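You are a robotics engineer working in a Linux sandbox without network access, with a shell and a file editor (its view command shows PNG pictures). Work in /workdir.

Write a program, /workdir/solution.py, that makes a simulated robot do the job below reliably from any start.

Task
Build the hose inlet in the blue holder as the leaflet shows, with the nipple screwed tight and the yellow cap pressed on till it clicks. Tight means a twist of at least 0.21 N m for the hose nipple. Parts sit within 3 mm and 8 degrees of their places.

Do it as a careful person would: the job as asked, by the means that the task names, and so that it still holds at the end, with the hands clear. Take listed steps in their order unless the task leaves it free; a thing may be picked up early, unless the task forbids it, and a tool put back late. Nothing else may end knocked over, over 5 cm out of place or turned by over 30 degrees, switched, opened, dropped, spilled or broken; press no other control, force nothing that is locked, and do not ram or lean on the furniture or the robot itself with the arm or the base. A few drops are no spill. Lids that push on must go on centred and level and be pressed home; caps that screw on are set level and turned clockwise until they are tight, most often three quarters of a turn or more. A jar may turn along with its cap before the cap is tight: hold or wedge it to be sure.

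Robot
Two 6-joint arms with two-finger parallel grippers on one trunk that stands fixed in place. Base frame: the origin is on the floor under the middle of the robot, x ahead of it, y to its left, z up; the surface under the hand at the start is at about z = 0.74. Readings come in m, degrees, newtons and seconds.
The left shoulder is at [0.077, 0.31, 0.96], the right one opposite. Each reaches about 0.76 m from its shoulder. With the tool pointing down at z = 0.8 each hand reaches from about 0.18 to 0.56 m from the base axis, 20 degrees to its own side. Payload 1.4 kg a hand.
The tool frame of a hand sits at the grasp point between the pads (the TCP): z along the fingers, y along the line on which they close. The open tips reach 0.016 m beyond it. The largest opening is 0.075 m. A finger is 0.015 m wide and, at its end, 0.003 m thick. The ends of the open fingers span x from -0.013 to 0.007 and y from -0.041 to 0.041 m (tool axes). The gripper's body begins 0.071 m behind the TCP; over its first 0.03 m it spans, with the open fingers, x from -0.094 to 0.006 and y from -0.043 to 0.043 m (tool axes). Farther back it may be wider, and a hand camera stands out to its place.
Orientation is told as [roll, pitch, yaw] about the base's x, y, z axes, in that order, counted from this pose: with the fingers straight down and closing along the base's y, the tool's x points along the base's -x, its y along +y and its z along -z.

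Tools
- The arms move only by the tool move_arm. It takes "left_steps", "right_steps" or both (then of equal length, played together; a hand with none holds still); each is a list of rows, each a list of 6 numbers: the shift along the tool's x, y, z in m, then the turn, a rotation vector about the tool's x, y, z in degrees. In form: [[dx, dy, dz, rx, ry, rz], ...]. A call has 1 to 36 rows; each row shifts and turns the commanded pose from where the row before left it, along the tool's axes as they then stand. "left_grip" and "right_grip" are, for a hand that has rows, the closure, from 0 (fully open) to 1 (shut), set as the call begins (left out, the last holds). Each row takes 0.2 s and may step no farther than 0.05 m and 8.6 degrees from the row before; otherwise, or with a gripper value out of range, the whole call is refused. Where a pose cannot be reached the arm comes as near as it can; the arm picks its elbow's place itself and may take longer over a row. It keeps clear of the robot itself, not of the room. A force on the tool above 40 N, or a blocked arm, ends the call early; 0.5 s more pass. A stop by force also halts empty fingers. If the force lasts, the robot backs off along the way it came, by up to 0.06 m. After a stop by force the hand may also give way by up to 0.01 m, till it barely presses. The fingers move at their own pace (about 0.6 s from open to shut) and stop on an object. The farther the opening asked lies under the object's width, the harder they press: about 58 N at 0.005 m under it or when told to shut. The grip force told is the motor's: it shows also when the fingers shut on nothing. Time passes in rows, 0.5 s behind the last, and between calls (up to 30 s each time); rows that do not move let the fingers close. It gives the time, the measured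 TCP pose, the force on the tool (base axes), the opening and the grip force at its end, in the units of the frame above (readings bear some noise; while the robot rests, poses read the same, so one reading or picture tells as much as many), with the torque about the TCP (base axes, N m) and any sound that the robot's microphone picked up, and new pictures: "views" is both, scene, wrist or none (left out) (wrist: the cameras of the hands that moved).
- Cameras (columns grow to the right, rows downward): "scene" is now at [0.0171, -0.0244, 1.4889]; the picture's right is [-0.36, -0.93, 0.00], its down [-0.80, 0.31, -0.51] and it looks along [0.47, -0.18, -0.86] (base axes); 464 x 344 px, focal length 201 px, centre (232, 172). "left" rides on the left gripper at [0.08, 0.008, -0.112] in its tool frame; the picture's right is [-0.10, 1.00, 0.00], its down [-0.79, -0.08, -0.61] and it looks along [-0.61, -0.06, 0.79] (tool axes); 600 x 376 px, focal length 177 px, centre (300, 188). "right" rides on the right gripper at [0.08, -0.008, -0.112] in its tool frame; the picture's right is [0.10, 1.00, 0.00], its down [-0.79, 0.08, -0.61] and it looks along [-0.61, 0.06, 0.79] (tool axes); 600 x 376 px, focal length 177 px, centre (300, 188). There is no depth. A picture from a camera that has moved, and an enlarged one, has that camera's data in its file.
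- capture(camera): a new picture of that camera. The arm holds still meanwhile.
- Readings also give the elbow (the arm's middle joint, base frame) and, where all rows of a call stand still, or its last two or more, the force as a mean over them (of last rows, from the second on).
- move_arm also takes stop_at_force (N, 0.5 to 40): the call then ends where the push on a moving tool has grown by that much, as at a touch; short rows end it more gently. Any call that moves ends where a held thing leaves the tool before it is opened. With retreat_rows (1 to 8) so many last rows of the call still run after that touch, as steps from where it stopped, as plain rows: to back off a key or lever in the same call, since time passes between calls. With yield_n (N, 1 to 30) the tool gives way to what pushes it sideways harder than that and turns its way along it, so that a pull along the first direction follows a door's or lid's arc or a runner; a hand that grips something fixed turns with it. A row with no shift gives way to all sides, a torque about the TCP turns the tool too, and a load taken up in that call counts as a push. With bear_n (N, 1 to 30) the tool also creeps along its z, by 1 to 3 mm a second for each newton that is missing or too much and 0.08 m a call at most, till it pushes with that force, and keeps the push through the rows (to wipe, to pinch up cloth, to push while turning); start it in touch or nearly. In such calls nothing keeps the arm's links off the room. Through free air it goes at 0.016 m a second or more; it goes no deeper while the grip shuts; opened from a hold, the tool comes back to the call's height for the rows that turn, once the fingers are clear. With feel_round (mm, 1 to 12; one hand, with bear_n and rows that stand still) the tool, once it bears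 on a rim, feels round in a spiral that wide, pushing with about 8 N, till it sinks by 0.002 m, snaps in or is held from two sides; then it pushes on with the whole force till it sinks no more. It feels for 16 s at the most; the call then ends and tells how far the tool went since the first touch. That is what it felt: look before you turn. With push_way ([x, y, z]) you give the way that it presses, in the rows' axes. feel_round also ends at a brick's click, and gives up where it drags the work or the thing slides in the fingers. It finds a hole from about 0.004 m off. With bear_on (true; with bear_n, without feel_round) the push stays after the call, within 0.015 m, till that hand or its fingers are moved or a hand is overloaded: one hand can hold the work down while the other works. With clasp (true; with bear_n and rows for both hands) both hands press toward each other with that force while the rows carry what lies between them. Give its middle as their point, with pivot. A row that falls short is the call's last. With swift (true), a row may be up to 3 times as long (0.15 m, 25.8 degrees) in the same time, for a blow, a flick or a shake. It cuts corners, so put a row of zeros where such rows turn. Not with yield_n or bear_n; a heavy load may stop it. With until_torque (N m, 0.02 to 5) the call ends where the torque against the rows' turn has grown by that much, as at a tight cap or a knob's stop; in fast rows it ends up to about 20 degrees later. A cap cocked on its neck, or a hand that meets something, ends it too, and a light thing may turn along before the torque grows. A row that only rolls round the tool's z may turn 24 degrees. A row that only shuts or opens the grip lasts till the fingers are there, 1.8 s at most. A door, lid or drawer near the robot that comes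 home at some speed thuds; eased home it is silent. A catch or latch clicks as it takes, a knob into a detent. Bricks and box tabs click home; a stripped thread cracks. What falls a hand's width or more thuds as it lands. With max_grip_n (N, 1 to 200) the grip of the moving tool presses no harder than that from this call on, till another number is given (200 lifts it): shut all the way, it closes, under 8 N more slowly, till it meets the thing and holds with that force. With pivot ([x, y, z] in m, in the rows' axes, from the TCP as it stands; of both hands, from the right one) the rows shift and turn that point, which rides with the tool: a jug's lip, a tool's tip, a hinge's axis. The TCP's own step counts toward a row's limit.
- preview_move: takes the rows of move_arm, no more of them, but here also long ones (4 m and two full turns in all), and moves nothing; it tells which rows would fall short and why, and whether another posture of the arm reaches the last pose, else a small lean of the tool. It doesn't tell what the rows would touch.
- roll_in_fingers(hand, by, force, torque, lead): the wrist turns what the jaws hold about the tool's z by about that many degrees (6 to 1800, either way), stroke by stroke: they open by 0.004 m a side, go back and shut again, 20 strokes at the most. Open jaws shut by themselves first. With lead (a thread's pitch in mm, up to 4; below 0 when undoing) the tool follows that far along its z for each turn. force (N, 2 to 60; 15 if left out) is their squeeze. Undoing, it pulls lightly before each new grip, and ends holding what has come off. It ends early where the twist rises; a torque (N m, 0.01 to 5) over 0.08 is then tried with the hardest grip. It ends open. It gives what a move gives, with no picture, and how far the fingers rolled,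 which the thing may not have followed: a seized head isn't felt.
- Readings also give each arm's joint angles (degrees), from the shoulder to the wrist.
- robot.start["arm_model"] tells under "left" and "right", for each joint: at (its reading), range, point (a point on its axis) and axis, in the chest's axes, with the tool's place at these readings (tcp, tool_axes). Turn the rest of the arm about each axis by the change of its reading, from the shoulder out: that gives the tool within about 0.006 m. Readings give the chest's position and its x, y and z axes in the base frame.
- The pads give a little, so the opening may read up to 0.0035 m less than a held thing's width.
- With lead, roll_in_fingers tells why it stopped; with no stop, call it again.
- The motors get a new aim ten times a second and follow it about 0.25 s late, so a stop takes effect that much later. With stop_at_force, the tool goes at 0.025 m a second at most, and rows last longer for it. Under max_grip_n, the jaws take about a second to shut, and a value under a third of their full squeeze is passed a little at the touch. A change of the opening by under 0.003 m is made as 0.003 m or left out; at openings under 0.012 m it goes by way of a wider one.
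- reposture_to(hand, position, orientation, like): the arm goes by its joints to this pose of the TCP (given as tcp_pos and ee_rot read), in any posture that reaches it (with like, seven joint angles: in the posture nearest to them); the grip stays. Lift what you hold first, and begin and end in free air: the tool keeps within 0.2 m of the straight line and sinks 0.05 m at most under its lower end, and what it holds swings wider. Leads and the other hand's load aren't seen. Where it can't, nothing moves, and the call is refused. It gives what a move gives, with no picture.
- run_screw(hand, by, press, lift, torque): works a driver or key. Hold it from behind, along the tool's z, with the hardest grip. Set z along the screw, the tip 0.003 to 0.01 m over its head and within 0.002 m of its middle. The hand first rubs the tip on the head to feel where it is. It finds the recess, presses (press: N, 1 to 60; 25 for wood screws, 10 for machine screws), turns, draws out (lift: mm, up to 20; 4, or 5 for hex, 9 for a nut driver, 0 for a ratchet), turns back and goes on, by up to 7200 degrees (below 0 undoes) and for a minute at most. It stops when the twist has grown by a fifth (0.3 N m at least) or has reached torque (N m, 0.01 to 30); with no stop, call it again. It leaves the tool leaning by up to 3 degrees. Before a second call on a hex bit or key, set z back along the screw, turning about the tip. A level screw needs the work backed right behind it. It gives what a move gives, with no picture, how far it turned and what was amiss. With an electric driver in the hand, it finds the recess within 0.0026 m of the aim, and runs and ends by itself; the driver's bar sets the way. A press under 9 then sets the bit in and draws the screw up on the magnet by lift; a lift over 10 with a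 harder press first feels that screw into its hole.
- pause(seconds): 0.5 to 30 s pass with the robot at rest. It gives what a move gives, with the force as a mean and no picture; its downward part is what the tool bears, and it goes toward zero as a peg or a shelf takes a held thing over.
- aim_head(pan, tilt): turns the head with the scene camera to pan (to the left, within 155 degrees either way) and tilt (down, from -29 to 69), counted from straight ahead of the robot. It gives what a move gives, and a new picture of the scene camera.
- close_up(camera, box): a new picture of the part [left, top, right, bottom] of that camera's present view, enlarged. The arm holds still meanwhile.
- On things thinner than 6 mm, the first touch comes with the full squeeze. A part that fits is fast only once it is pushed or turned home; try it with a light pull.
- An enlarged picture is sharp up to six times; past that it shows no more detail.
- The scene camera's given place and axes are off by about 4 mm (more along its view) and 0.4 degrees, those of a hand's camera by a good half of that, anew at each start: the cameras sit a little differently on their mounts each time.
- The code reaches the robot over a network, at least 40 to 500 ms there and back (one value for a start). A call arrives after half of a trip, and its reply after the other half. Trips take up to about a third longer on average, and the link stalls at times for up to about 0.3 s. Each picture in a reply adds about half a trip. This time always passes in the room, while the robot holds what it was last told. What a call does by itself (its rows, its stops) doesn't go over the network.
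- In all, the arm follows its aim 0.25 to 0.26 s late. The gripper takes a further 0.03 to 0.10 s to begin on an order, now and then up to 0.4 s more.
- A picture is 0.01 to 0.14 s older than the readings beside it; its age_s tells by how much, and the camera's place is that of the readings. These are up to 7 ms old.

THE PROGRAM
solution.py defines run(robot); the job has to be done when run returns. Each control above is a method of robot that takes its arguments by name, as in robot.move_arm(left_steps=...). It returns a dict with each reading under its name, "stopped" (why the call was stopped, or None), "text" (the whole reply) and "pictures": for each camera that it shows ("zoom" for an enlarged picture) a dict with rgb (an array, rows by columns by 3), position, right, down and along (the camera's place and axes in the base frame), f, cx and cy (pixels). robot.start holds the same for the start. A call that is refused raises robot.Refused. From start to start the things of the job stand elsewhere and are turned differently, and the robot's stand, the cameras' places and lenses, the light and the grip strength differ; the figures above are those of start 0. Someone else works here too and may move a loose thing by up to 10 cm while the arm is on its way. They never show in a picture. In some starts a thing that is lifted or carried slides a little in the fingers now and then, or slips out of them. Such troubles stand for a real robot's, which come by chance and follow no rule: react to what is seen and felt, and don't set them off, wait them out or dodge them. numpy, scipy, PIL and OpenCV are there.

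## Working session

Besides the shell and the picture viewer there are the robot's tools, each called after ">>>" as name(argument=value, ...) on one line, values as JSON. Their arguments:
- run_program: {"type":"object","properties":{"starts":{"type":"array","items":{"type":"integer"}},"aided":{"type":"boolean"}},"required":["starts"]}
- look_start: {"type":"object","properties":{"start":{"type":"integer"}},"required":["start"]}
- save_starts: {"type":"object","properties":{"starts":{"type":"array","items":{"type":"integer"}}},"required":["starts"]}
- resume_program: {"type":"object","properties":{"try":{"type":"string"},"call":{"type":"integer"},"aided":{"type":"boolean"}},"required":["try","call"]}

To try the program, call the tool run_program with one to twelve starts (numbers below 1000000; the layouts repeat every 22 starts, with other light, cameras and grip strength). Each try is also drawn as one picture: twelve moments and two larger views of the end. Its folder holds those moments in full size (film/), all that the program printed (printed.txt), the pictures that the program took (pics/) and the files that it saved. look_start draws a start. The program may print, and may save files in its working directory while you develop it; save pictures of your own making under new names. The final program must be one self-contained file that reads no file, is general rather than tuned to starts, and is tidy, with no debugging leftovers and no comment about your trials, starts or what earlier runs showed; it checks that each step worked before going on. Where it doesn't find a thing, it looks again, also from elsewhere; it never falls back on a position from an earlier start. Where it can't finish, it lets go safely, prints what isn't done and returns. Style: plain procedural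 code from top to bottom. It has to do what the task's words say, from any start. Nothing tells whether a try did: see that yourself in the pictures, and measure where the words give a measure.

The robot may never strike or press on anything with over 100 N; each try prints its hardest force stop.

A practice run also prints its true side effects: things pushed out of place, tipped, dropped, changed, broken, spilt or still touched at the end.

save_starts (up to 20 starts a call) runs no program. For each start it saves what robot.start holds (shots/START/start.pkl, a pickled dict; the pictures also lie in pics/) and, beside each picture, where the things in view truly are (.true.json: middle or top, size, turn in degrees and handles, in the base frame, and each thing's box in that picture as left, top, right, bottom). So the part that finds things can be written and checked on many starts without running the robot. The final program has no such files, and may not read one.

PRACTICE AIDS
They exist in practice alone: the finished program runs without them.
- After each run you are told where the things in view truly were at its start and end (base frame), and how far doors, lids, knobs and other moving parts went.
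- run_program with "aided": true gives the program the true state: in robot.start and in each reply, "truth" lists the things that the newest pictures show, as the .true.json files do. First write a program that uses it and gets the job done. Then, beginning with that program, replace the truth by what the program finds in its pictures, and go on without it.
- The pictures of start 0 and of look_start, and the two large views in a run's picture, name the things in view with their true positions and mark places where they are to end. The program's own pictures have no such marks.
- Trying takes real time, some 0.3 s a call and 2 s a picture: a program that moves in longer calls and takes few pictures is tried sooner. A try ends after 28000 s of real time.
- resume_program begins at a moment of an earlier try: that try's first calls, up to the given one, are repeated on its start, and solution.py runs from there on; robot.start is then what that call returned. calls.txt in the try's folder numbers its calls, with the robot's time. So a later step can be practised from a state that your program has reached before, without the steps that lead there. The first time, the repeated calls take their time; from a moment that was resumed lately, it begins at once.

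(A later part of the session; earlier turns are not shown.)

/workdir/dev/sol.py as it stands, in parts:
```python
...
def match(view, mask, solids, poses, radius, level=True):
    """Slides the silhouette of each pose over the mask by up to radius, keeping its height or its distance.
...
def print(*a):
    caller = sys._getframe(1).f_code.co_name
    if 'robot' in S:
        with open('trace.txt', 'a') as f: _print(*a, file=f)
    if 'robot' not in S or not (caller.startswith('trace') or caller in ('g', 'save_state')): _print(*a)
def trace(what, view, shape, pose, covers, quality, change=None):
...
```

View /tmp/m.png

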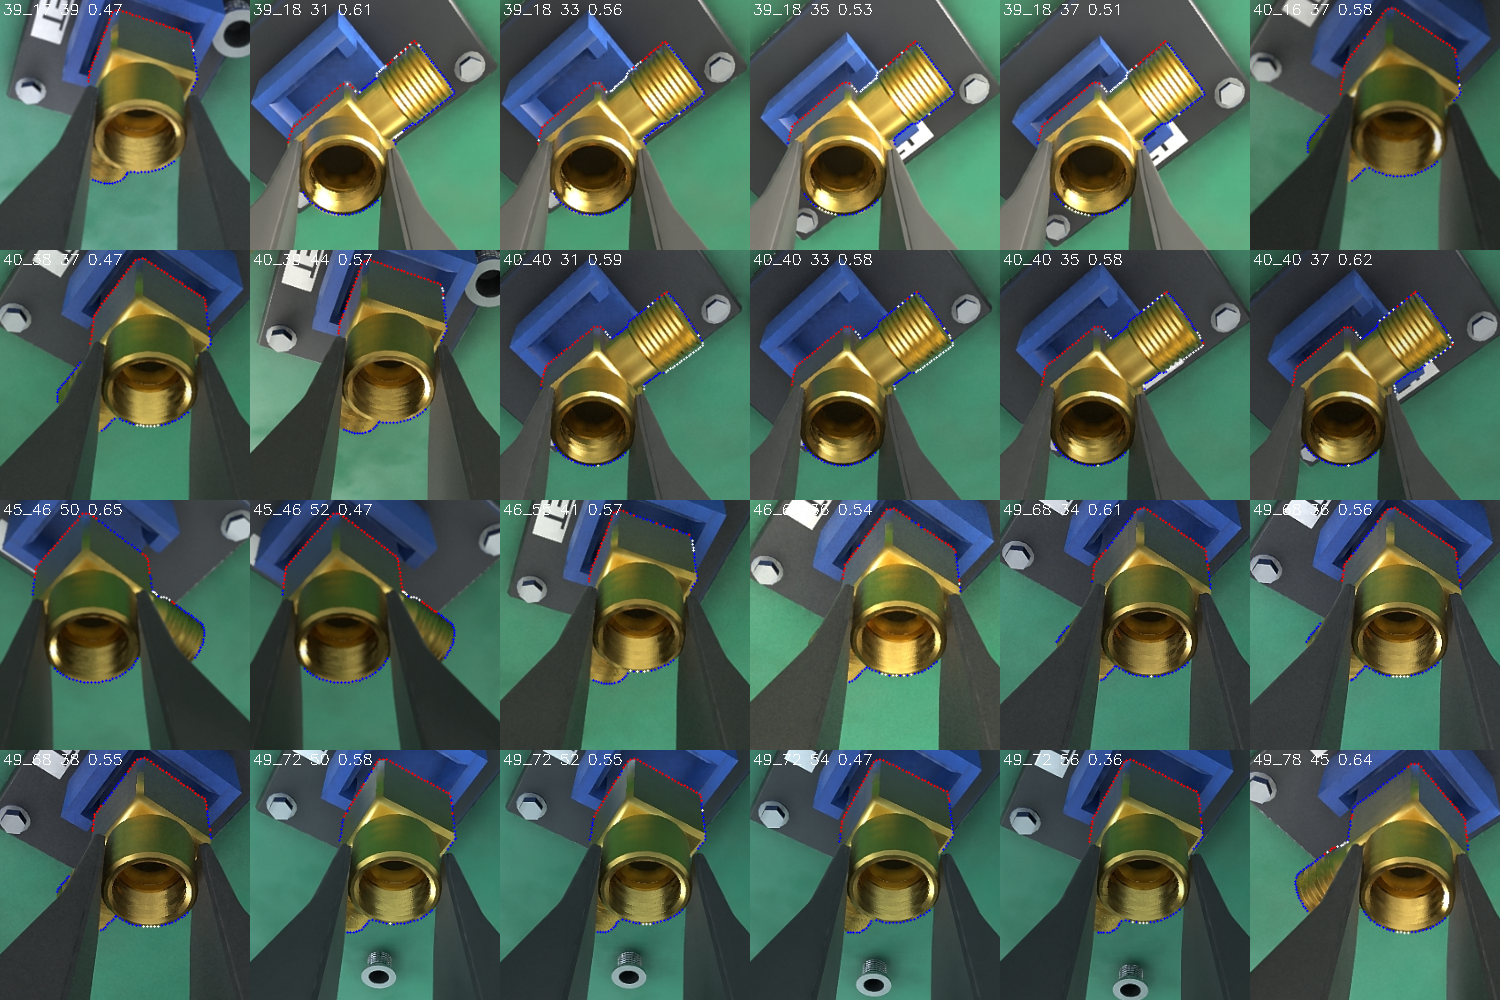

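```bash
cd /workdir && python - <<'E'
import glob,re,numpy as np
R=[]
for d in sorted(glob.glob('runs/03[89]*/trace.txt')+glob.glob('runs/04*/trace.txt')):
    name=None
    for l in open(d):
        m=re.match(r'\s+plan (\w+)',l)
        if m: name=m.group(1)
        m=re.match(r'\s+c(\d+) (line_up|depth|at grip|down|hex)[^:]*: off \[(.*?)\] lead \[(.*?)\]',l)
        if m:
            lead=np.array(m.group(4).split(),float); off=np.array(m.group(3).split(),float)
            R.append((d[5:-10],int(m.group(1)),name,m.group(2),lead,off))
for kind in ('line_up','depth','at grip','down','hex'):
    L=np.array([r[4] for r in R if r[3]==kind and r[0]!='049_start78'])
    print(kind,len(L),'xy',np.percentile(np.hypot(L[:,0],L[:,1]),[50,90,99,100]).round(1),'z',np.percentile(L[:,2],[0,1,50,99,100]).round(1))
for r in R:
    if r[3] in('line_up','depth') and r[0]!='049_start78' and (np.hypot(*r[4][:2])>6 or abs(r[4][2])>7): print(r[:4],r[4][:3],r[5][:3])
print('large rotation misses')
for r in R:
    if r[3]=='line_up' and r[0]!='049_start78' and (np.linalg.norm(r[5][3:5])>3.5 or np.hypot(*r[5][:2])>3.5): print(r[:4],r[5])
E
```

```text
line_up 730 xy [ 1.2  3.4  7.1 16.3] z [-22.6  -4.3  -0.1   9.4  12. ]
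depth 639 xy [ 1.7  3.8  5.9 12.8] z [-9.7 -4.8 -0.2  8.3 12.6]
at grip 408 xy [ 1.1  2.   7.3 12.1] z [-17.9 -12.7  -1.8   3.4   4.4]
down 100 xy [ 1.5  2.7 16.3 23.8] z [-52.8 -30.7  -0.2   3.2   3.7]
hex 57 xy [0.8 1.6 3.  3.2] z [-4.8 -4.1 -1.6  3.9  4.4]
('039_start18', 68, 'elbow', 'line_up') [3.7 0.8 9.2] [-0.1 -0.7 -0.5]
('039_start18', 82, 'elbow', 'depth') [ 2.7  0.9 -8.6] [ 0.3 -0.3 -9.3]
('039_start22', 66, 'elbow', 'line_up') [3.6 1.1 7.2] [-0.5 -0.8 -0.4]
('039_start22', 72, 'elbow', 'line_up') [3.6 1.  7.3] [ 0.4 -0.1  0.7]
('039_start23', 85, 'elbow', 'line_up') [3.3 2.7 8.2] [-0.7 -0.1 -0.9]
('039_start25', 66, 'elbow', 'line_up') [4.4 0.2 8.4] [-0.9  0.3 -2.9]
('039_start25', 332, 'nipple', 'line_up') [ 7.   1.6 11.2] [-0.6 -1.4 -2.1]
('039_start25', 353, 'nipple', 'line_up') [11.2  5.5  7. ] [-0.5 -0.6  1.7]
('039_start25', 356, 'nipple', 'depth') [12.3  3.7 -2.4] [-0.2  1.   3.5]
('039_start25', 367, 'nipple', 'line_up') [ 6.3  4.  10.5] [0.3 0.1 0.7]
('039_start25', 368, 'nipple', 'depth') [ 6.7  4.1 12.6] [-0.2 -0.  -1.5]
('039_start25', 371, 'nipple', 'depth') [7.  2.8 9. ] [-0.2  0.5 -2.7]
('039_start29', 70, 'elbow', 'depth') [3.9 1.5 9.2] [ 0.  -0.6 -3.3]
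('039_start29', 74, 'elbow', 'depth') [4.2 1.9 7.2] [ -0.5  -0.2 -10.2]
('039_start36', 85, 'elbow', 'depth') [4.4 3.5 8.6] [-0.5 -0.5 -1.7]
('040_start27', 68, 'elbow', 'line_up') [ 5.2  1.8 10.1] [-1.4  0.8 -2.4]
('040_start27', 74, 'elbow', 'line_up') [4.4 2.7 9. ] [ 0.3 -0.4 -0.4]
('040_start30', 72, 'elbow', 'line_up') [4.7 2.4 9.2] [-1.  -0.1 -1.1]
('040_start30', 75, 'elbow', 'line_up') [3.9 2.1 8.4] [0.1 0.3 0.1]
('040_start31', 305, 'nipple', 'line_up') [ 3.4 -2.4  7.7] [-0.5 -0.3 -0. ]
('040_start33', 597, 'cap', 'depth') [-3.2  0.2 -9.7] [  0.5  -0.1 -13.3]
('040_start39', 154, 'elbow', 'depth') [ 1.1  0.1 -8.5] [-0.1  0.2 -9.8]
('040_start40', 124, 'strainer', 'line_up') [ -6.3  -3.7 -14. ] [0.7 1.4 5.1]
('040_start40', 130, 'strainer', 'line_up') [-14.9  -6.7 -22.6] [ 3.  -0.4  3.7]
('040_start40', 140, 'strainer', 'line_up') [-15.    0.3 -20.9] [-4.1  8.8  9.9]
('045_start47', 77, 'elbow', 'line_up') [3.7 0.3 7.3] [ 0.  -0.3 -0.2]
('045_start49', 74, 'elbow', 'depth') [4.4 3.5 7.2] [-0.5 -1.1 -9.3]
('045_start49', 75, 'elbow', 'depth') [5.  3.5 7.7] [-0.8 -0.5 -9.8]
('045_start49', 78, 'elbow', 'depth') [4.4 4.5 2.1] [  0.4  -1.  -11.6]
('045_start49', 541, 'nipple', 'line_up') [ 5.6 -4.5  9.5] [-1.1  0.5 -1.4]
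('045_start49', 546, 'nipple', 'line_up') [ 5.6 -4.3  8.7] [-0.2 -0.   1.1]
('045_start49', 549, 'nipple', 'depth') [ 5.6 -3.3  7.2] [-0.1 -0.7  0.1]
('045_start49', 561, 'nipple', 'line_up') [ 4.3 -4.  10.2] [-0.9 -0.1 -0.9]
('045_start49', 566, 'nipple', 'line_up') [ 4.6 -3.6 10.3] [-0.3 -0.2 -0.6]
('045_start49', 569, 'nipple', 'depth') [ 3.  -2.7  9.8] [ 0.9 -0.5 -0.4]
('045_start49', 587, 'nipple', 'line_up') [ 5.6 -4.5 12. ] [-0.6  0.3 -1. ]
('045_start49', 590, 'nipple', 'depth') [ 5.  -4.  10.1] [ 0.2 -0.5 -0.4]
('045_start62', 106, 'elbow', 'depth') [3.7 0.7 7.1] [-0.4 -0.  -2.4]
('046_start52', 71, 'elbow', 'line_up') [3.3 3.1 8.2] [-0.4  0.1 -1. ]
('049_start68', 69, 'elbow', 'line_up') [2.3 1.9 7.2] [-0.7  0.6  0.1]
('049_start70', 76, 'elbow', 'line_up') [ 3.1  4.4 10.1] [-0.6 -0.2 -0.8]
('049_start70', 79, 'elbow', 'depth') [2.6 4.5 8.9] [-0.7 -0.5 -2.4]
large rotation misses
('040_start40', 140, 'strainer', 'line_up') [ -4.1   8.8   9.9 -17.6  30.9  -0.1]
```

```bash
cd /workdir && wc -l src/*.py && cat src/75_handling.py
```

```text
   94 src/10_geometry.py
   50 src/20_kinematics.py
  109 src/30_shapes.py
  211 src/40_vision.py
  185 src/50_calibration.py
  143 src/55_finding.py
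   57 src/58_clearance.py
  215 src/60_motion.py
  158 src/70_planning.py
  235 src/75_handling.py
  347 src/80_assembly.py
  133 src/85_fastening.py
   35 src/90_main.py
 1972 total
# ---------------------------------------------------------------- taking and setting down

GRIP_FORCE = {'elbow': 30, 'strainer': 10, 'gasket': 8, 'nipple': 40, 'cap': 12}


def about(point, rotation):
    return shift(*point) @ rotation @ shift(*-np.asarray(point))


def tips(gap):
    """The corners of the finger tips in the tool's frame."""
    return np.array([(x, side * gap / 2, z) for side in (-1, 1)
                     for x, z in ((0.006, 0.016), (-0.004, 0.016), (-0.01, 0.012))])


def best_fit(view, shape, guesses, radius, doubt, covers, level=True):
    """Fits the shape's outline from the guesses; with a radius, from where they best suit its colours.

    Returns (quality, pose).
    """
    starts = guesses[:1] if radius else guesses
    for colour, solids, _ in shape[:2] if radius else []:
        starts = starts + [pose for _, pose in match(view, colour_mask(view, colour, covers), solids,
                                                     guesses, radius, level)[:4]]
    fits = [fit(view, shape, start, doubt(start), covers, reaches)[1::-1]
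            for start in starts for reaches in (NARROW, MEDIUM, WIDE[1:])]
    return best_of(fits)


def levelled(name, pose):
    """The pose without the slight lean that a fit leaves in a standing part."""
    if abs(pose[2, 2]) < 0.999:
        return pose
    lean = np.cross(pose[:3, 2], Z) * np.sign(pose[2, 2])
    return about(carry(pose, middle(name)), nudged(np.eye(4), np.r_[0, 0, 0, lean])) @ pose


def forget(name):
    S['last'][name] = carry(S['things'].pop(name), middle(name))


def locate(hand, name, radius=0.0):
    """Measures a resting part's pose with the hand's camera; if it is not about where it was, it is forgotten."""
    guess = S['things'][name]
    point = carry(guess, middle(name))
    view = look(hand, point, 2.4 * extent(name) + 2 * radius + 0.01)
    covers = covers_for(view, name, guess)
    guesses = [guess]
    if radius and (name == 'elbow' or not stands_level(name, guess)):
        across = np.cross(guess[:3, 2], Z)
        pitches = (0, -12, 12, -24, 24) if name != 'elbow' and norm(across) > 0.5 else (0,)
        guesses = [about(point, turn(Z, yaw) @ turn(across / max(norm(across), 0.5), pitch)) @ guess @ turn(Z, roll)
                   for yaw in (0, -12, 12) for pitch in pitches for roll in (0, 20, 40)[:3 if name == 'nipple' else 1]]
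    quality, pose = best_fit(view, SHAPES[name], guesses, radius, lambda start: doubt_of(name, start), covers)
    trace(name, view, SHAPES[name], pose, covers, quality, offset(pose, guess))
    if quality > (0.55 if name == 'strainer' else 0.62) and credible(view, name, pose, covers):
        S['things'][name] = levelled(name, pose)
    else:
        forget(name)
    return name in S['things']


def find_closely(hand, name, point, width):
    """Searches a picture from the hand for the part, however it rests.

    Returns (quality, pose) for each place where it may be, the best first.
    """
    view = look(hand, point, width)
    found = find(view, name, LEANS[name])
    if not found or best_of(found)[0] < 0.85:
        found += [(quality - 0.04, pose) for quality, pose in find(view, name, tumbled(name))]
    places = []
    for quality, pose in sorted(found, key=lambda result: -result[0]):
        if quality > 0.5 and all(norm(carry(inv(other) @ pose, middle(name)) - middle(name)) > 0.015
                                 for _, other in places):
            places.append((quality, pose))
    trace('sought ' + name, view, SHAPES[name], places[0][1] if places else np.eye(4), (), places[0][0] if places else 0)
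    return places


def search(name):
    """Looks for a loose part with the head's camera, then with the hands' from several sides."""
    park()
    guess = survey_all()[name][1]
    S['things'].pop(name, None)
    likely = [] if guess is None else [carry(guess, middle(name))]
    likely += [np.r_[S['last'][name][:2], TABLE + 0.01]] if name in S['last'] else []
    likely += [carry(pose, 0.02 * Z) for other, pose in everything().items() if other in ('holder', 'board')]
    grid = [np.array([x, y, TABLE]) for y in (0.1, -0.1, 0.3, -0.3, 0.5, -0.5) for x in (0.33, 0.5, 0.65)]
    tours = [(point, bearing) for bearing in (0, 75, -75) for point in likely] + [(point, 0) for point in grid]
    best = 0.0, None
    for count, (point, bearing) in enumerate(tours):
        hand = overlook(point, 65, 0.2, bearing)
        for _, pose in find_closely(hand, name, point, 0.2)[:3] if hand else []:
            if best[0] < 0.8:
                best = best_of([best] + find_closely(hand, name, carry(pose, middle(name)), 2.4 * extent(name) + 0.03))
        if best[0] > (0.72 if count < 2 * len(likely) else 0.62):
            sunk = TABLE - np.vstack(solids_at(name, best[1]))[:, 2].min()
            S['things'][name] = shift(z=max(sunk, 0)) @ levelled(name, best[1])
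            return
    raise Impasse('the ' + name + ' was not found')


def sight_held(hand):
    """Measures how the part sits in the fingers; tells whether it was seen."""
    name, held = S['held'][hand]
    tool = true_tool(hand)
    guess, pads = tool @ held, tool @ shift(0, 0, 0.011)
    view = look(hand, carry(guess, middle(name)), 2.4 * extent(name) + 0.02)
    covers = covers_for(view, name, guess)

    def doubt(start, scale):
        slide = doubt_about(start, (2 * scale, 0.3, scale), (0.5, 5 * scale, 1), pads)
        return slide + doubt_about(start, 0, (0, 0, 3 + 3 * scale), start)

    quality, pose = best_fit(view, SHAPES[name], [guess], 0, lambda start: doubt(start, 0.3), covers)
    if quality < 0.85:
        spins = (0, -15, 15, -30, 30) if name in BRASS else (0,)
        tilts = 0, -10, 10, -20, 20, -32, 32, -45, 45
        downward = tool[2, 1] * tool[:3, 1] - Z
        moved = best_of(best_fit(view, SHAPES[name],
                                 [pads @ turn(Y, tilt) @ inv(pads) @ shift(*slid * downward) @ guess @ turn(Z, spin)
                                  for tilt in tilts for spin in spins],
                                 0.005, lambda start: doubt(start, 1.5), covers, level=False)
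                        for slid in np.arange(0, extent(name), 0.005))
        if moved[0] > max(quality + 0.1, 0.7) or moved[0] > max(quality + 0.25, 0.52):
            quality, pose = moved
    trace('held ' + name, view, SHAPES[name], pose, covers, quality, offset(inv(pads) @ pose, inv(pads) @ guess))
    seen = quality > (0.4 if name in BRASS else 0.65)
    if seen:
        S['held'][hand] = name, inv(tool) @ pose
    return seen


def nearest(name, pose, grip, tool):
    """The tool pose for this grip on the part that is most like the given one."""
    spin = 0
    if name != 'elbow':
        wanted = inv(pose) @ tool @ inv(grip)
        spin = np.degrees(np.arctan2(wanted[1, 0] - wanted[0, 1], wanted[0, 0] + wanted[1, 1]))
    return pose @ turn(Z, spin) @ grip


def pick(name, move):
    """Takes the part as planned and lifts it; returns False if it lies otherwise than the plan assumed."""
    hand, grip, planned = move['hand'], move['grip'], move['tool']
    S['width'], S['trying'] = move['width'], (hand, planned)
    park(but=hand)
    if norm(offset(backed(planned, HOVER), true_tool(hand))) > 0.01:
        travel(hand, backed(planned, HOVER))
    set_gap(hand, S['width'] + OPENING)
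    if not locate(hand, name, 0.02):
        S['failed'].append(S['trying'])
        return False
    tool = nearest(name, S['things'][name], grip, planned)
    change = offset(tool, planned)
    if norm(change[:3]) > 0.009 or norm(change[3:]) > np.radians(10) or not feasible(hand, name, tool, [name]):
        return False
    settle(hand, backed(tool, 0.016), 0.002, 0.002)
    if not locate(hand, name):
        raise Trouble('the ' + name + ' is not where it was')
    tool = shift(*carry(nearest(name, S['things'][name], grip, tool), PAD) - carry(tool, PAD)) @ tool
    # A part that seems to lie a little over or under the bench's top shows how far the arm's height is off here.
    above = np.vstack(solids_at(name, S['things'][name]))[:, 2].min() - TABLE
    corners = carry(tool, np.r_[tips(S['width']), tips(S['width'] + OPENING)])
    corners -= Z * max(above, -0.003) * (above < 0.004)
    room = min([corners[:, 2].min() - TABLE] + [distance_to(other, pose, corners).min()
                                                for other, pose in everything().items() if other != name])
    # Rather a little too low than too high: after a step upward the arm creeps on while the fingers shut.
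    goal = shift(z=max(-room, 0) - 0.0005) @ tool
    if not settle(hand, goal, 0.0007, 0.0011) and not is_at(hand, tool, 0.003, 0.003):
        raise Trouble('the hand does not get to the ' + name)
    if room < 0 and name in SCRAPE:
        play(hand, straight(S['aim'][hand], shift(z=-SCRAPE[name]) @ S['aim'][hand], 0.002))
    trace_state('at grip', hand, tool)
    set_gap(hand, 0, GRIP_FORCE[name])
    trace_state('gripped', hand, tool)
    held = inv(true_tool(hand)) @ S['things'][name]
    held[1, 3] -= carry(inv(true_tool(hand)) @ tool, PAD)[1]
    forget(name)
    if not holding(hand):
        raise Trouble('the fingers missed the ' + name)
    S['held'][hand] = name, held
    rise(hand, HOVER)
    sight_held(hand)
    return True


def let_go(hand, lift=HOVER - 0.01):
    """Opens the fingers and draws the hand off."""
    if hand in S['held']:
        name, pose = S['held'].pop(hand)
        S['last'][name] = carry(true_tool(hand) @ pose, middle(name))
    set_gap(hand, max(S['gap'][hand], S['width']) + OPENING)
    settle(hand, backed(true_tool(hand), 0.015), 0.003, 0.003, 2)
    rise(hand, lift)


def tool_for(move, target):
    """The tool pose that puts the held part at the target, with its turn about its own axis as planned."""
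    name, held = S['held'][move['hand']]
    return nearest(name, target, inv(held), move['target'] @ move['grip'])


def set_down(name, move):
    """Lowers the part onto the bench and leaves it there."""
    hand = move['hand']
    held = S['held'][hand][1]
    tool = tool_for(move, move['target'])
    lowest = carry(tool, np.vstack(solids_at(name, held) + [tips(S['width'])]))[:, 2].min()
    tool = shift(z=TABLE - lowest) @ tool
    settle(hand, shift(z=0.005) @ tool, 0.002, 0.002)
    settle(hand, shift(z=-0.002) @ tool, 0.002, 0.001, 3)
    trace_state('down', hand, tool)
    let_go(hand)
    S['things'][name] = tool @ held
    locate(hand, name, 0.02)


def convey(name, move, seat):
    """Carries the held part to above its station, or to another if it has slid too far. Returns the move."""
    hand = move['hand']
    S['trying'] = hand, move['target'] @ move['grip']
    for attempt in range(3):
        tool = tool_for(move, move['target'])
        if not feasible(hand, name, tool if move['seated'] else shift(z=0.004) @ tool,
                        list(S['built']) * move['seated']):
            move = plan(name, seat, move)
        elif attempt:
            break
        travel(hand, shift(z=0.032) @ tool_for(move, move['target']))
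        sight_held(hand)
    return move
```

```bash
cd /workdir && cat src/80_assembly.py
```

```text
# ---------------------------------------------------------------- the inlet in its holder

ORDER = ['elbow', 'strainer', 'gasket', 'nipple', 'cap']
THIN = 'strainer', 'gasket'
POCKET_FLOOR, SOCKET_HEIGHT, NIPPLE_LENGTH = 0.02, 0.042, 0.052
# How far below its entry the foot of each part is when the fingers let go, and when it has come to rest.
CARRIED_DEPTH = {'elbow': 0.012, 'strainer': 0.008, 'gasket': -0.004, 'nipple': 0.003, 'cap': 0.015}
RESTING_DEPTH = {'elbow': 0.012, 'strainer': 0.0252, 'gasket': 0.0115, 'nipple': 0.003, 'cap': 0.0162}


def floor():
    """The middle of the pocket's floor: the foot of the upright inlet."""
    return holder_pose() @ shift(z=POCKET_FLOOR)


def built(name):
    return holder_pose() @ S['built'][name]


def entry(name):
    """The middle of the opening that the part goes into, or of the barb's end that it goes over."""
    if name == 'elbow':
        return holder_pose() @ shift(z=NEST[:, 2].max())
    if name == 'cap':
        return shift(*carry(built('nipple'), NIPPLE_LENGTH * Z))
    return shift(*carry(built('elbow'), SOCKET_HEIGHT * Z))


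def depth_of(name):
    below, top = ('nipple', NIPPLE_LENGTH) if name == 'cap' else ('elbow', SOCKET_HEIGHT)
    return top - (inv(S['built'][below]) @ S['built'][name])[2, 3]


def is_fast(name):
    """Whether the nipple has caught its thread or the cap has clicked, so that it cannot have come loose."""
    return name in S['built'] and (name == 'nipple' and depth_of(name) > 0.0045 or name == 'cap' and S['clicked'])


def sight_inlet(hand):
    """Measures how the elbow, with what is on it, sits in the pocket, where it has play and can be left leaning."""
    seat, last = floor(), built('elbow')
    names = [name for name in ('elbow', 'nipple', 'cap') if name in S['built']]
    solids = [solid for name in names for solid in solids_at(name, inv(last) @ built(name))]
    height = np.vstack(solids)[:, 2].max()
    view = look(hand, carry(seat, height / 2 * Z), height + 0.04)
    shape, covers = [('yellow', solids, [])], covers_for(view, 'elbow', seat, names)
    upright = shift(*last[:2, 3], seat[2, 3]) @ turn(Z, heading(last[:3, 0]))
    quality, pose = best_fit(view, shape, [upright, seat], 0,
                             lambda start: doubt_about(start, (0.8, 0.8, 0.1), (0.15, 0.15, 2)), covers)
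    leaning = [last] + [seat @ shift(z=0.001) @ turn(axis, 4) for axis in (X, Y, -X, -Y)]
    other = best_fit(view, shape, leaning, 0, lambda start: doubt_about(start, (0.6, 0.6, 0.4), 2.5), covers)
    quality, pose = other if other[0] > quality + 0.12 else (quality, pose)
    trace('inlet', view, shape, pose, covers, quality, offset(inv(seat) @ pose, np.eye(4)))
    if quality > 0.55:
        S['built'] = {name: inv(holder_pose()) @ pose @ inv(last) @ built(name) for name in S['built']}
    return quality > 0.55


def leans():
    error = offset(built('elbow'), floor())
    return norm(error[3:5]) > np.radians(1.6) or error[2] > 0.0012 or norm(error[:2]) > 0.002


def sight_fitted(hand, name):
    """Measures the depth and turn of the nipple or the cap; tells whether it stands straight on the inlet."""
    last = built(name)
    view = look(hand, carry(last, middle(name)), 2 * extent(name) + 0.02)
    covers = covers_for(view, name, last)
    for rises in ((0,), (0, -0.003, 0.003, -0.006, 0.006)):
        guesses = [last @ shift(z=up) @ turn(Z, yaw) for up in rises for yaw in yaws_of(name, np.eye(4), 10)]
        quality, pose = best_fit(view, SHAPES[name], guesses, 0,
                                 lambda start: doubt_about(start, (0.6, 0.6, 1.5), (1.5, 1.5, 8)), covers)
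        if quality > 0.75:
            break
    seen = inv(built('elbow')) @ pose
    trace('fitted ' + name, view, SHAPES[name], pose, covers, quality, offset(seen, np.eye(4)))
    upright = quality > 0.65 and angle_between(seen[:3, 2], Z) < 6 and norm(seen[:2, 3]) < 0.0035
    if upright:
        S['built'][name] = S['built']['elbow'] @ shift(z=seen[2, 3]) @ turn(Z, heading(seen[:3, 0]))
    return upright


def sight_socket(hand, name):
    """Tells whether the strainer or the gasket is 'seated' in the socket, lies 'askew' there or is 'absent'."""
    mouth = built('elbow') @ shift(z=SOCKET_HEIGHT)
    view = look(hand, mouth[:3, 3], 0.04)

    def disc(radius, depth):
        return paint(view['rgb'].shape[:2], [project(view, carry(mouth, turned((radius, -depth))))]) > 0

    depth = 1000 * RESTING_DEPTH['gasket'] - 2.4 * (name == 'gasket')
    window = disc(8.8, 1)
    ring = disc(8, depth) & ~disc(6.4, depth) & window
    outside = disc(3.8, depth) & window
    if name == 'gasket':
        shows = tone('red', view['rgb']) > 0.25
        outside &= disc(3.8, depth + 2.4)
        outside |= disc(11, 0) & ~disc(10.2, depth) & ~disc(10.2, depth + 2.4)
    else:
        bright = view['rgb'].max(2)
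        shows = (tone('yellow', view['rgb']) < 0.3) & (bright > 0.35 * np.percentile(bright[disc(11, 0)], 80))
    trace_socket(name, view, shows, ring, outside)
    if shows[ring].mean() > 0.85 and shows[outside].mean() < 0.05:
        return 'seated'
    return 'askew' if shows[disc(11, 0)].mean() > 0.12 else 'absent'


def inlet_grip(height, pad, gap, spins, sweep=0):
    """Chooses how to reach the upright inlet with the pad at this height on its axis.

    Returns the hand, the tool's pose in the floor's frame and how far, up to sweep, it can then turn clockwise.
    """
    turns = np.arange(0, sweep + 1, 10)
    best = -np.inf, None
    for hand in SIDE:
        for slant in range(0, 50, 5):
            grips = turn(Z, spins[:, None] - turns) @ hand_pose(height * Z, 0, slant) @ shift(*-np.array(pad))
            tools = floor() @ grips
            spare = leeway(hand, tools)
            usable = spare > 3
            usable[:, 0] &= leeway(hand, shift(z=0.035) @ tools[:, 0]) > 2
            if usable.any():
                usable[usable] = clearance(hand, tools[usable], gap, list(S['built']))[0] > 0.006
            usable = np.cumprod(usable, 1) > 0
            reach = 10 * usable.sum(1) - 10
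            score = (reach - 2 * abs(slant - 8) + np.where(usable, spare, 15).min(1).clip(0, 15)
                     - 30 * norm(tools[:, 0, :3, 3] - true_tool(hand)[:3, 3], axis=1) - 1000 * (reach < 0))
            index = score.argmax()
            best = best_of([best, (score[index], hand, grips[index, 0], reach[index])])
    if best[3] < min(sweep, 30):
        raise Trouble('no hand can get round the inlet')
    trace_note('inlet_grip', best[1], 'tilt', angle_between(best[2][:3, 2], -Z), 'sweep', best[3])
    return best[1:]


def approach(hand, grip, gap):
    """Takes the opened hand to above a grip on the inlet, and measures anew where that is."""
    park(but=hand)
    travel(hand, shift(z=0.035) @ floor() @ grip)
    set_gap(hand, gap)
    if not sight_holder(hand):
        raise Trouble('the holder is not to be seen')
    sight_inlet(hand)


def as_it_leans(grip):
    elbow = built('elbow')
    return elbow @ turn(Z, -heading(S['built']['elbow'][:3, 0])) @ grip


def relax(hand):
    """Takes back what the command lies beyond the tool, so that nothing springs when the fingers open."""
    play(hand, straight(S['aim'][hand], S['read'][hand], 0.004))


def straighten():
    """Takes hold of the leaning inlet by its topmost part and sets it upright."""
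    name = [name for name in ('elbow', 'nipple', 'cap') if name in S['built']][-1]
    height, width = HOLDS[name][0][:2]
    S['width'] = width / 1000
    height = (inv(S['built']['elbow']) @ S['built'][name])[2, 3] + height / 1000
    hand, grip, _ = inlet_grip(height, PAD, S['width'] + OPENING, SPINS)
    approach(hand, grip, S['width'] + OPENING)
    settle(hand, shift(z=0.02) @ as_it_leans(grip), 0.002, 0.002)
    settle(hand, as_it_leans(grip), 0.001, 0.001)
    set_gap(hand, 0, GRIP_FORCE[name])
    settle(hand, floor() @ grip, 0.0005, 0.001, 8)
    let_go(hand)
    S['built'] = {other: shift(z=POCKET_FLOOR) @ inv(S['built']['elbow']) @ pose for other, pose in S['built'].items()}


def jog():
    """Reaches into the socket with the shut finger tips and presses on what lies askew there, each time elsewhere."""
    S['width'] = 0
    S['jogs'] += 1
    hand, grip, _ = inlet_grip(SOCKET_HEIGHT, (0, 0, TIP[2]), 0, 135 * S['jogs'] + np.arange(-30, 31, 15))
    approach(hand, grip, 0)
    settle(hand, shift(z=0.008) @ as_it_leans(grip), 0.001, 0.002)
    sight_holder(hand)
    settle(hand, shift(z=0.002) @ as_it_leans(grip), 0.0006, 0.002)
    bear_down(hand, shift(z=-0.003) @ as_it_leans(grip), (0, 2, 4, 7, 11, 15, 19), 0.005)
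    settle(hand, shift(z=0.004) @ as_it_leans(grip), 0.002, 0.002, 4)
    rise(hand, HOVER)


def judge(hand, name):
    """Tells whether the part is 'seated', 'askew' or 'absent'."""
    found = sight_inlet(hand)
    if name in THIN:
        return sight_socket(hand, name)
    if name != 'elbow':
        found = sight_fitted(hand, name) and depth_of(name) > 0.5 * RESTING_DEPTH[name]
        if found and leans():
            sight_inlet(hand)
    return 'seated' if found else 'absent'


def in_place(name):
    """Looks whether the part is in its seat, and puts right a leaning inlet or a part that lies askew."""
    if name not in S['built']:
        base = floor() if name == 'elbow' else built('elbow')
        height = entry(name)[2, 3] - RESTING_DEPTH[name] - base[2, 3]
        S['built'][name] = inv(holder_pose()) @ base @ shift(z=height)
    states = []
    for bearing in (0, 45, -45) * 4:
        hand = overlook(entry(name)[:3, 3], 72 if name in THIN else 45, 0.17, bearing)
        if not (hand and sight_holder(hand)):
            continue
        states.append(judge(hand, name))
        trace_note(name, states[-1], 'leans', leans())
        if states[-1] == 'seated' and not leans():
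            return True
        if states[-1] == 'seated':
            straighten()
        elif states[-1] == 'askew':
            jog()
        elif states[-3:] == ['absent'] * 3 and not is_fast(name):
            del S['built'][name]
            return False
    raise Impasse('the ' + name + ' is not seen to sit as it should')


# ---------------------------------------------------------------- putting the parts in

def sight_all(name, hand):
    """Measures the holder, the held part and the inlet from where the hand is."""
    if not (sight_holder(hand) and sight_held(hand)):
        raise Trouble('the ' + name + ' cannot be seen against the holder')
    if S['built']:
        sight_inlet(hand)


def line_up(name, move, height, across, along):
    """Holds the part at that height over its entry, correcting and looking in turn.

    Returns the tool's pose that has the part's foot at the entry.
    """
    hand = move['hand']
    tool = tool_for(move, entry(name))
    for attempt in range(6):
        if min(leeway(hand, shift(z=height) @ tool), leeway(hand, tool)) < 0.5:
            raise Trouble('the ' + name + ' cannot be held over its place')
        settle(hand, shift(z=height) @ tool, 0.8 * across, 0.8 * along)
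        if S['aim'][hand][2, 3] < S['read'][hand][2, 3] - 0.011:
            raise Trouble('the ' + name + ' meets something over its place')
        sight_all(name, hand)
        tool = tool_for(move, entry(name))
        trace_state(f'line_up {height:.4f}', hand, shift(z=height) @ tool)
        if is_at(hand, shift(z=height) @ tool, across * (1 + attempt / 5), along * (1 + attempt / 5)):
            return tool
    raise Trouble('the ' + name + ' cannot be lined up')


def put_in(name, move):
    """Lowers the held part into its place and lets go. Thin parts fall the last bit: the fingers do not fit in."""
    hand = move['hand']
    sight_all(name, hand)
    tips_below = -carry(inv(S['held'][hand][1]), tips(S['width']))[:, 2].min()
    line_up(name, move, max(tips_below, 0) + 0.009, 0.002, 0.003)
    if name in THIN:
        tips_below = -carry(inv(S['held'][hand][1]), tips(S['width']))[:, 2].min()
        line_up(name, move, tips_below + 0.003, 0.00055, 0.0014)
        return let_go(hand)
    for _ in range(3):
        tool = line_up(name, move, 0.003, 0.0009, 0.0016)
        for depth in np.arange(CARRIED_DEPTH[name] + 0.002, 0, -0.004)[::-1]:
            settle(hand, shift(z=-depth) @ tool, 0.001, 0.0012, 3)
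            reached = tool[2, 3] - true_tool(hand)[2, 3]
            trace_state(f'depth {depth:.3f}', hand, tool)
            if reached < depth - 0.0035:
                break
        if reached > 0.6 * CARRIED_DEPTH[name]:
            return let_go(hand)
        settle(hand, shift(z=0.006) @ tool, 0.002, 0.002, 4)
    raise Trouble('the ' + name + ' does not go in')


def recover(trouble):
    """After a setback: sets down what is still held, and frees the hand that was at work."""
    print('Trying again:', trouble)
    if S['trying'] and not isinstance(trouble, Slip):
        S['failed'].append(S['trying'])
    S['trying'] = None
    for hand in SIDE:
        if norm(offset(parking(hand), true_tool(hand))[:3]) > 0.05:
            try:
                relax(hand)
                if hand in S['held']:
                    name = S['held'][hand][0]
                    rise(hand, 0.03)
                    set_down(name, convey(name, plan(name, None, S['move']), None))
            except Trouble as further:
                print('Letting go:', further)
            if hand in S['held'] or np.min(clearance(hand, true_tool(hand)[None], S['gap'][hand])) < 0.012:
                let_go(hand)


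def shift_once(name, seat):
    """Moves a loose part one station on: into its seat, or to a free spot on the way there."""
    if name not in S['things']:
        search(name)
    try:
        S['move'] = plan(name, seat)
    except Trouble:
        forget(name)
        raise
    if pick(name, S['move']):
        move = convey(name, S['move'], seat)
        (put_in if move['seated'] else set_down)(name, move)


def make_room():
    """Moves parts away that stand so close to the nest that the inlet would hide or block them."""
    def room(name):
        return norm((carry(S['things'][name], middle(name)) - floor()[:3, 3])[:2]) - extent(name)

    for name in ORDER[1:]:
        # What the head's camera has seen beside the holder is checked from close by.
        if name in S['things'] and room(name) < 0.05:
            forget(name)
        for _ in range(6):
            try:
                if name not in S['things']:
                    search(name)
                if room(name) > 0.034:
                    break
                shift_once(name, None)
            except Trouble as trouble:
                recover(trouble)


def install(name):
    """Brings the part to its seat and checks that it is there, trying again after each setback."""
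    S['failed'] = []
    for _ in range(16):
        try:
            near = name in S['last'] and norm((S['last'][name] - floor()[:3, 3])[:2]) < 0.04
            if near and name not in S['things'] and in_place(name):
                return
            shift_once(name, entry(name) @ shift(z=-CARRIED_DEPTH[name]))
        except Trouble as trouble:
            if not is_fast(name):
                S['built'].pop(name, None)
            recover(trouble)
    raise Trouble('the ' + name + ' could not be put in')
```

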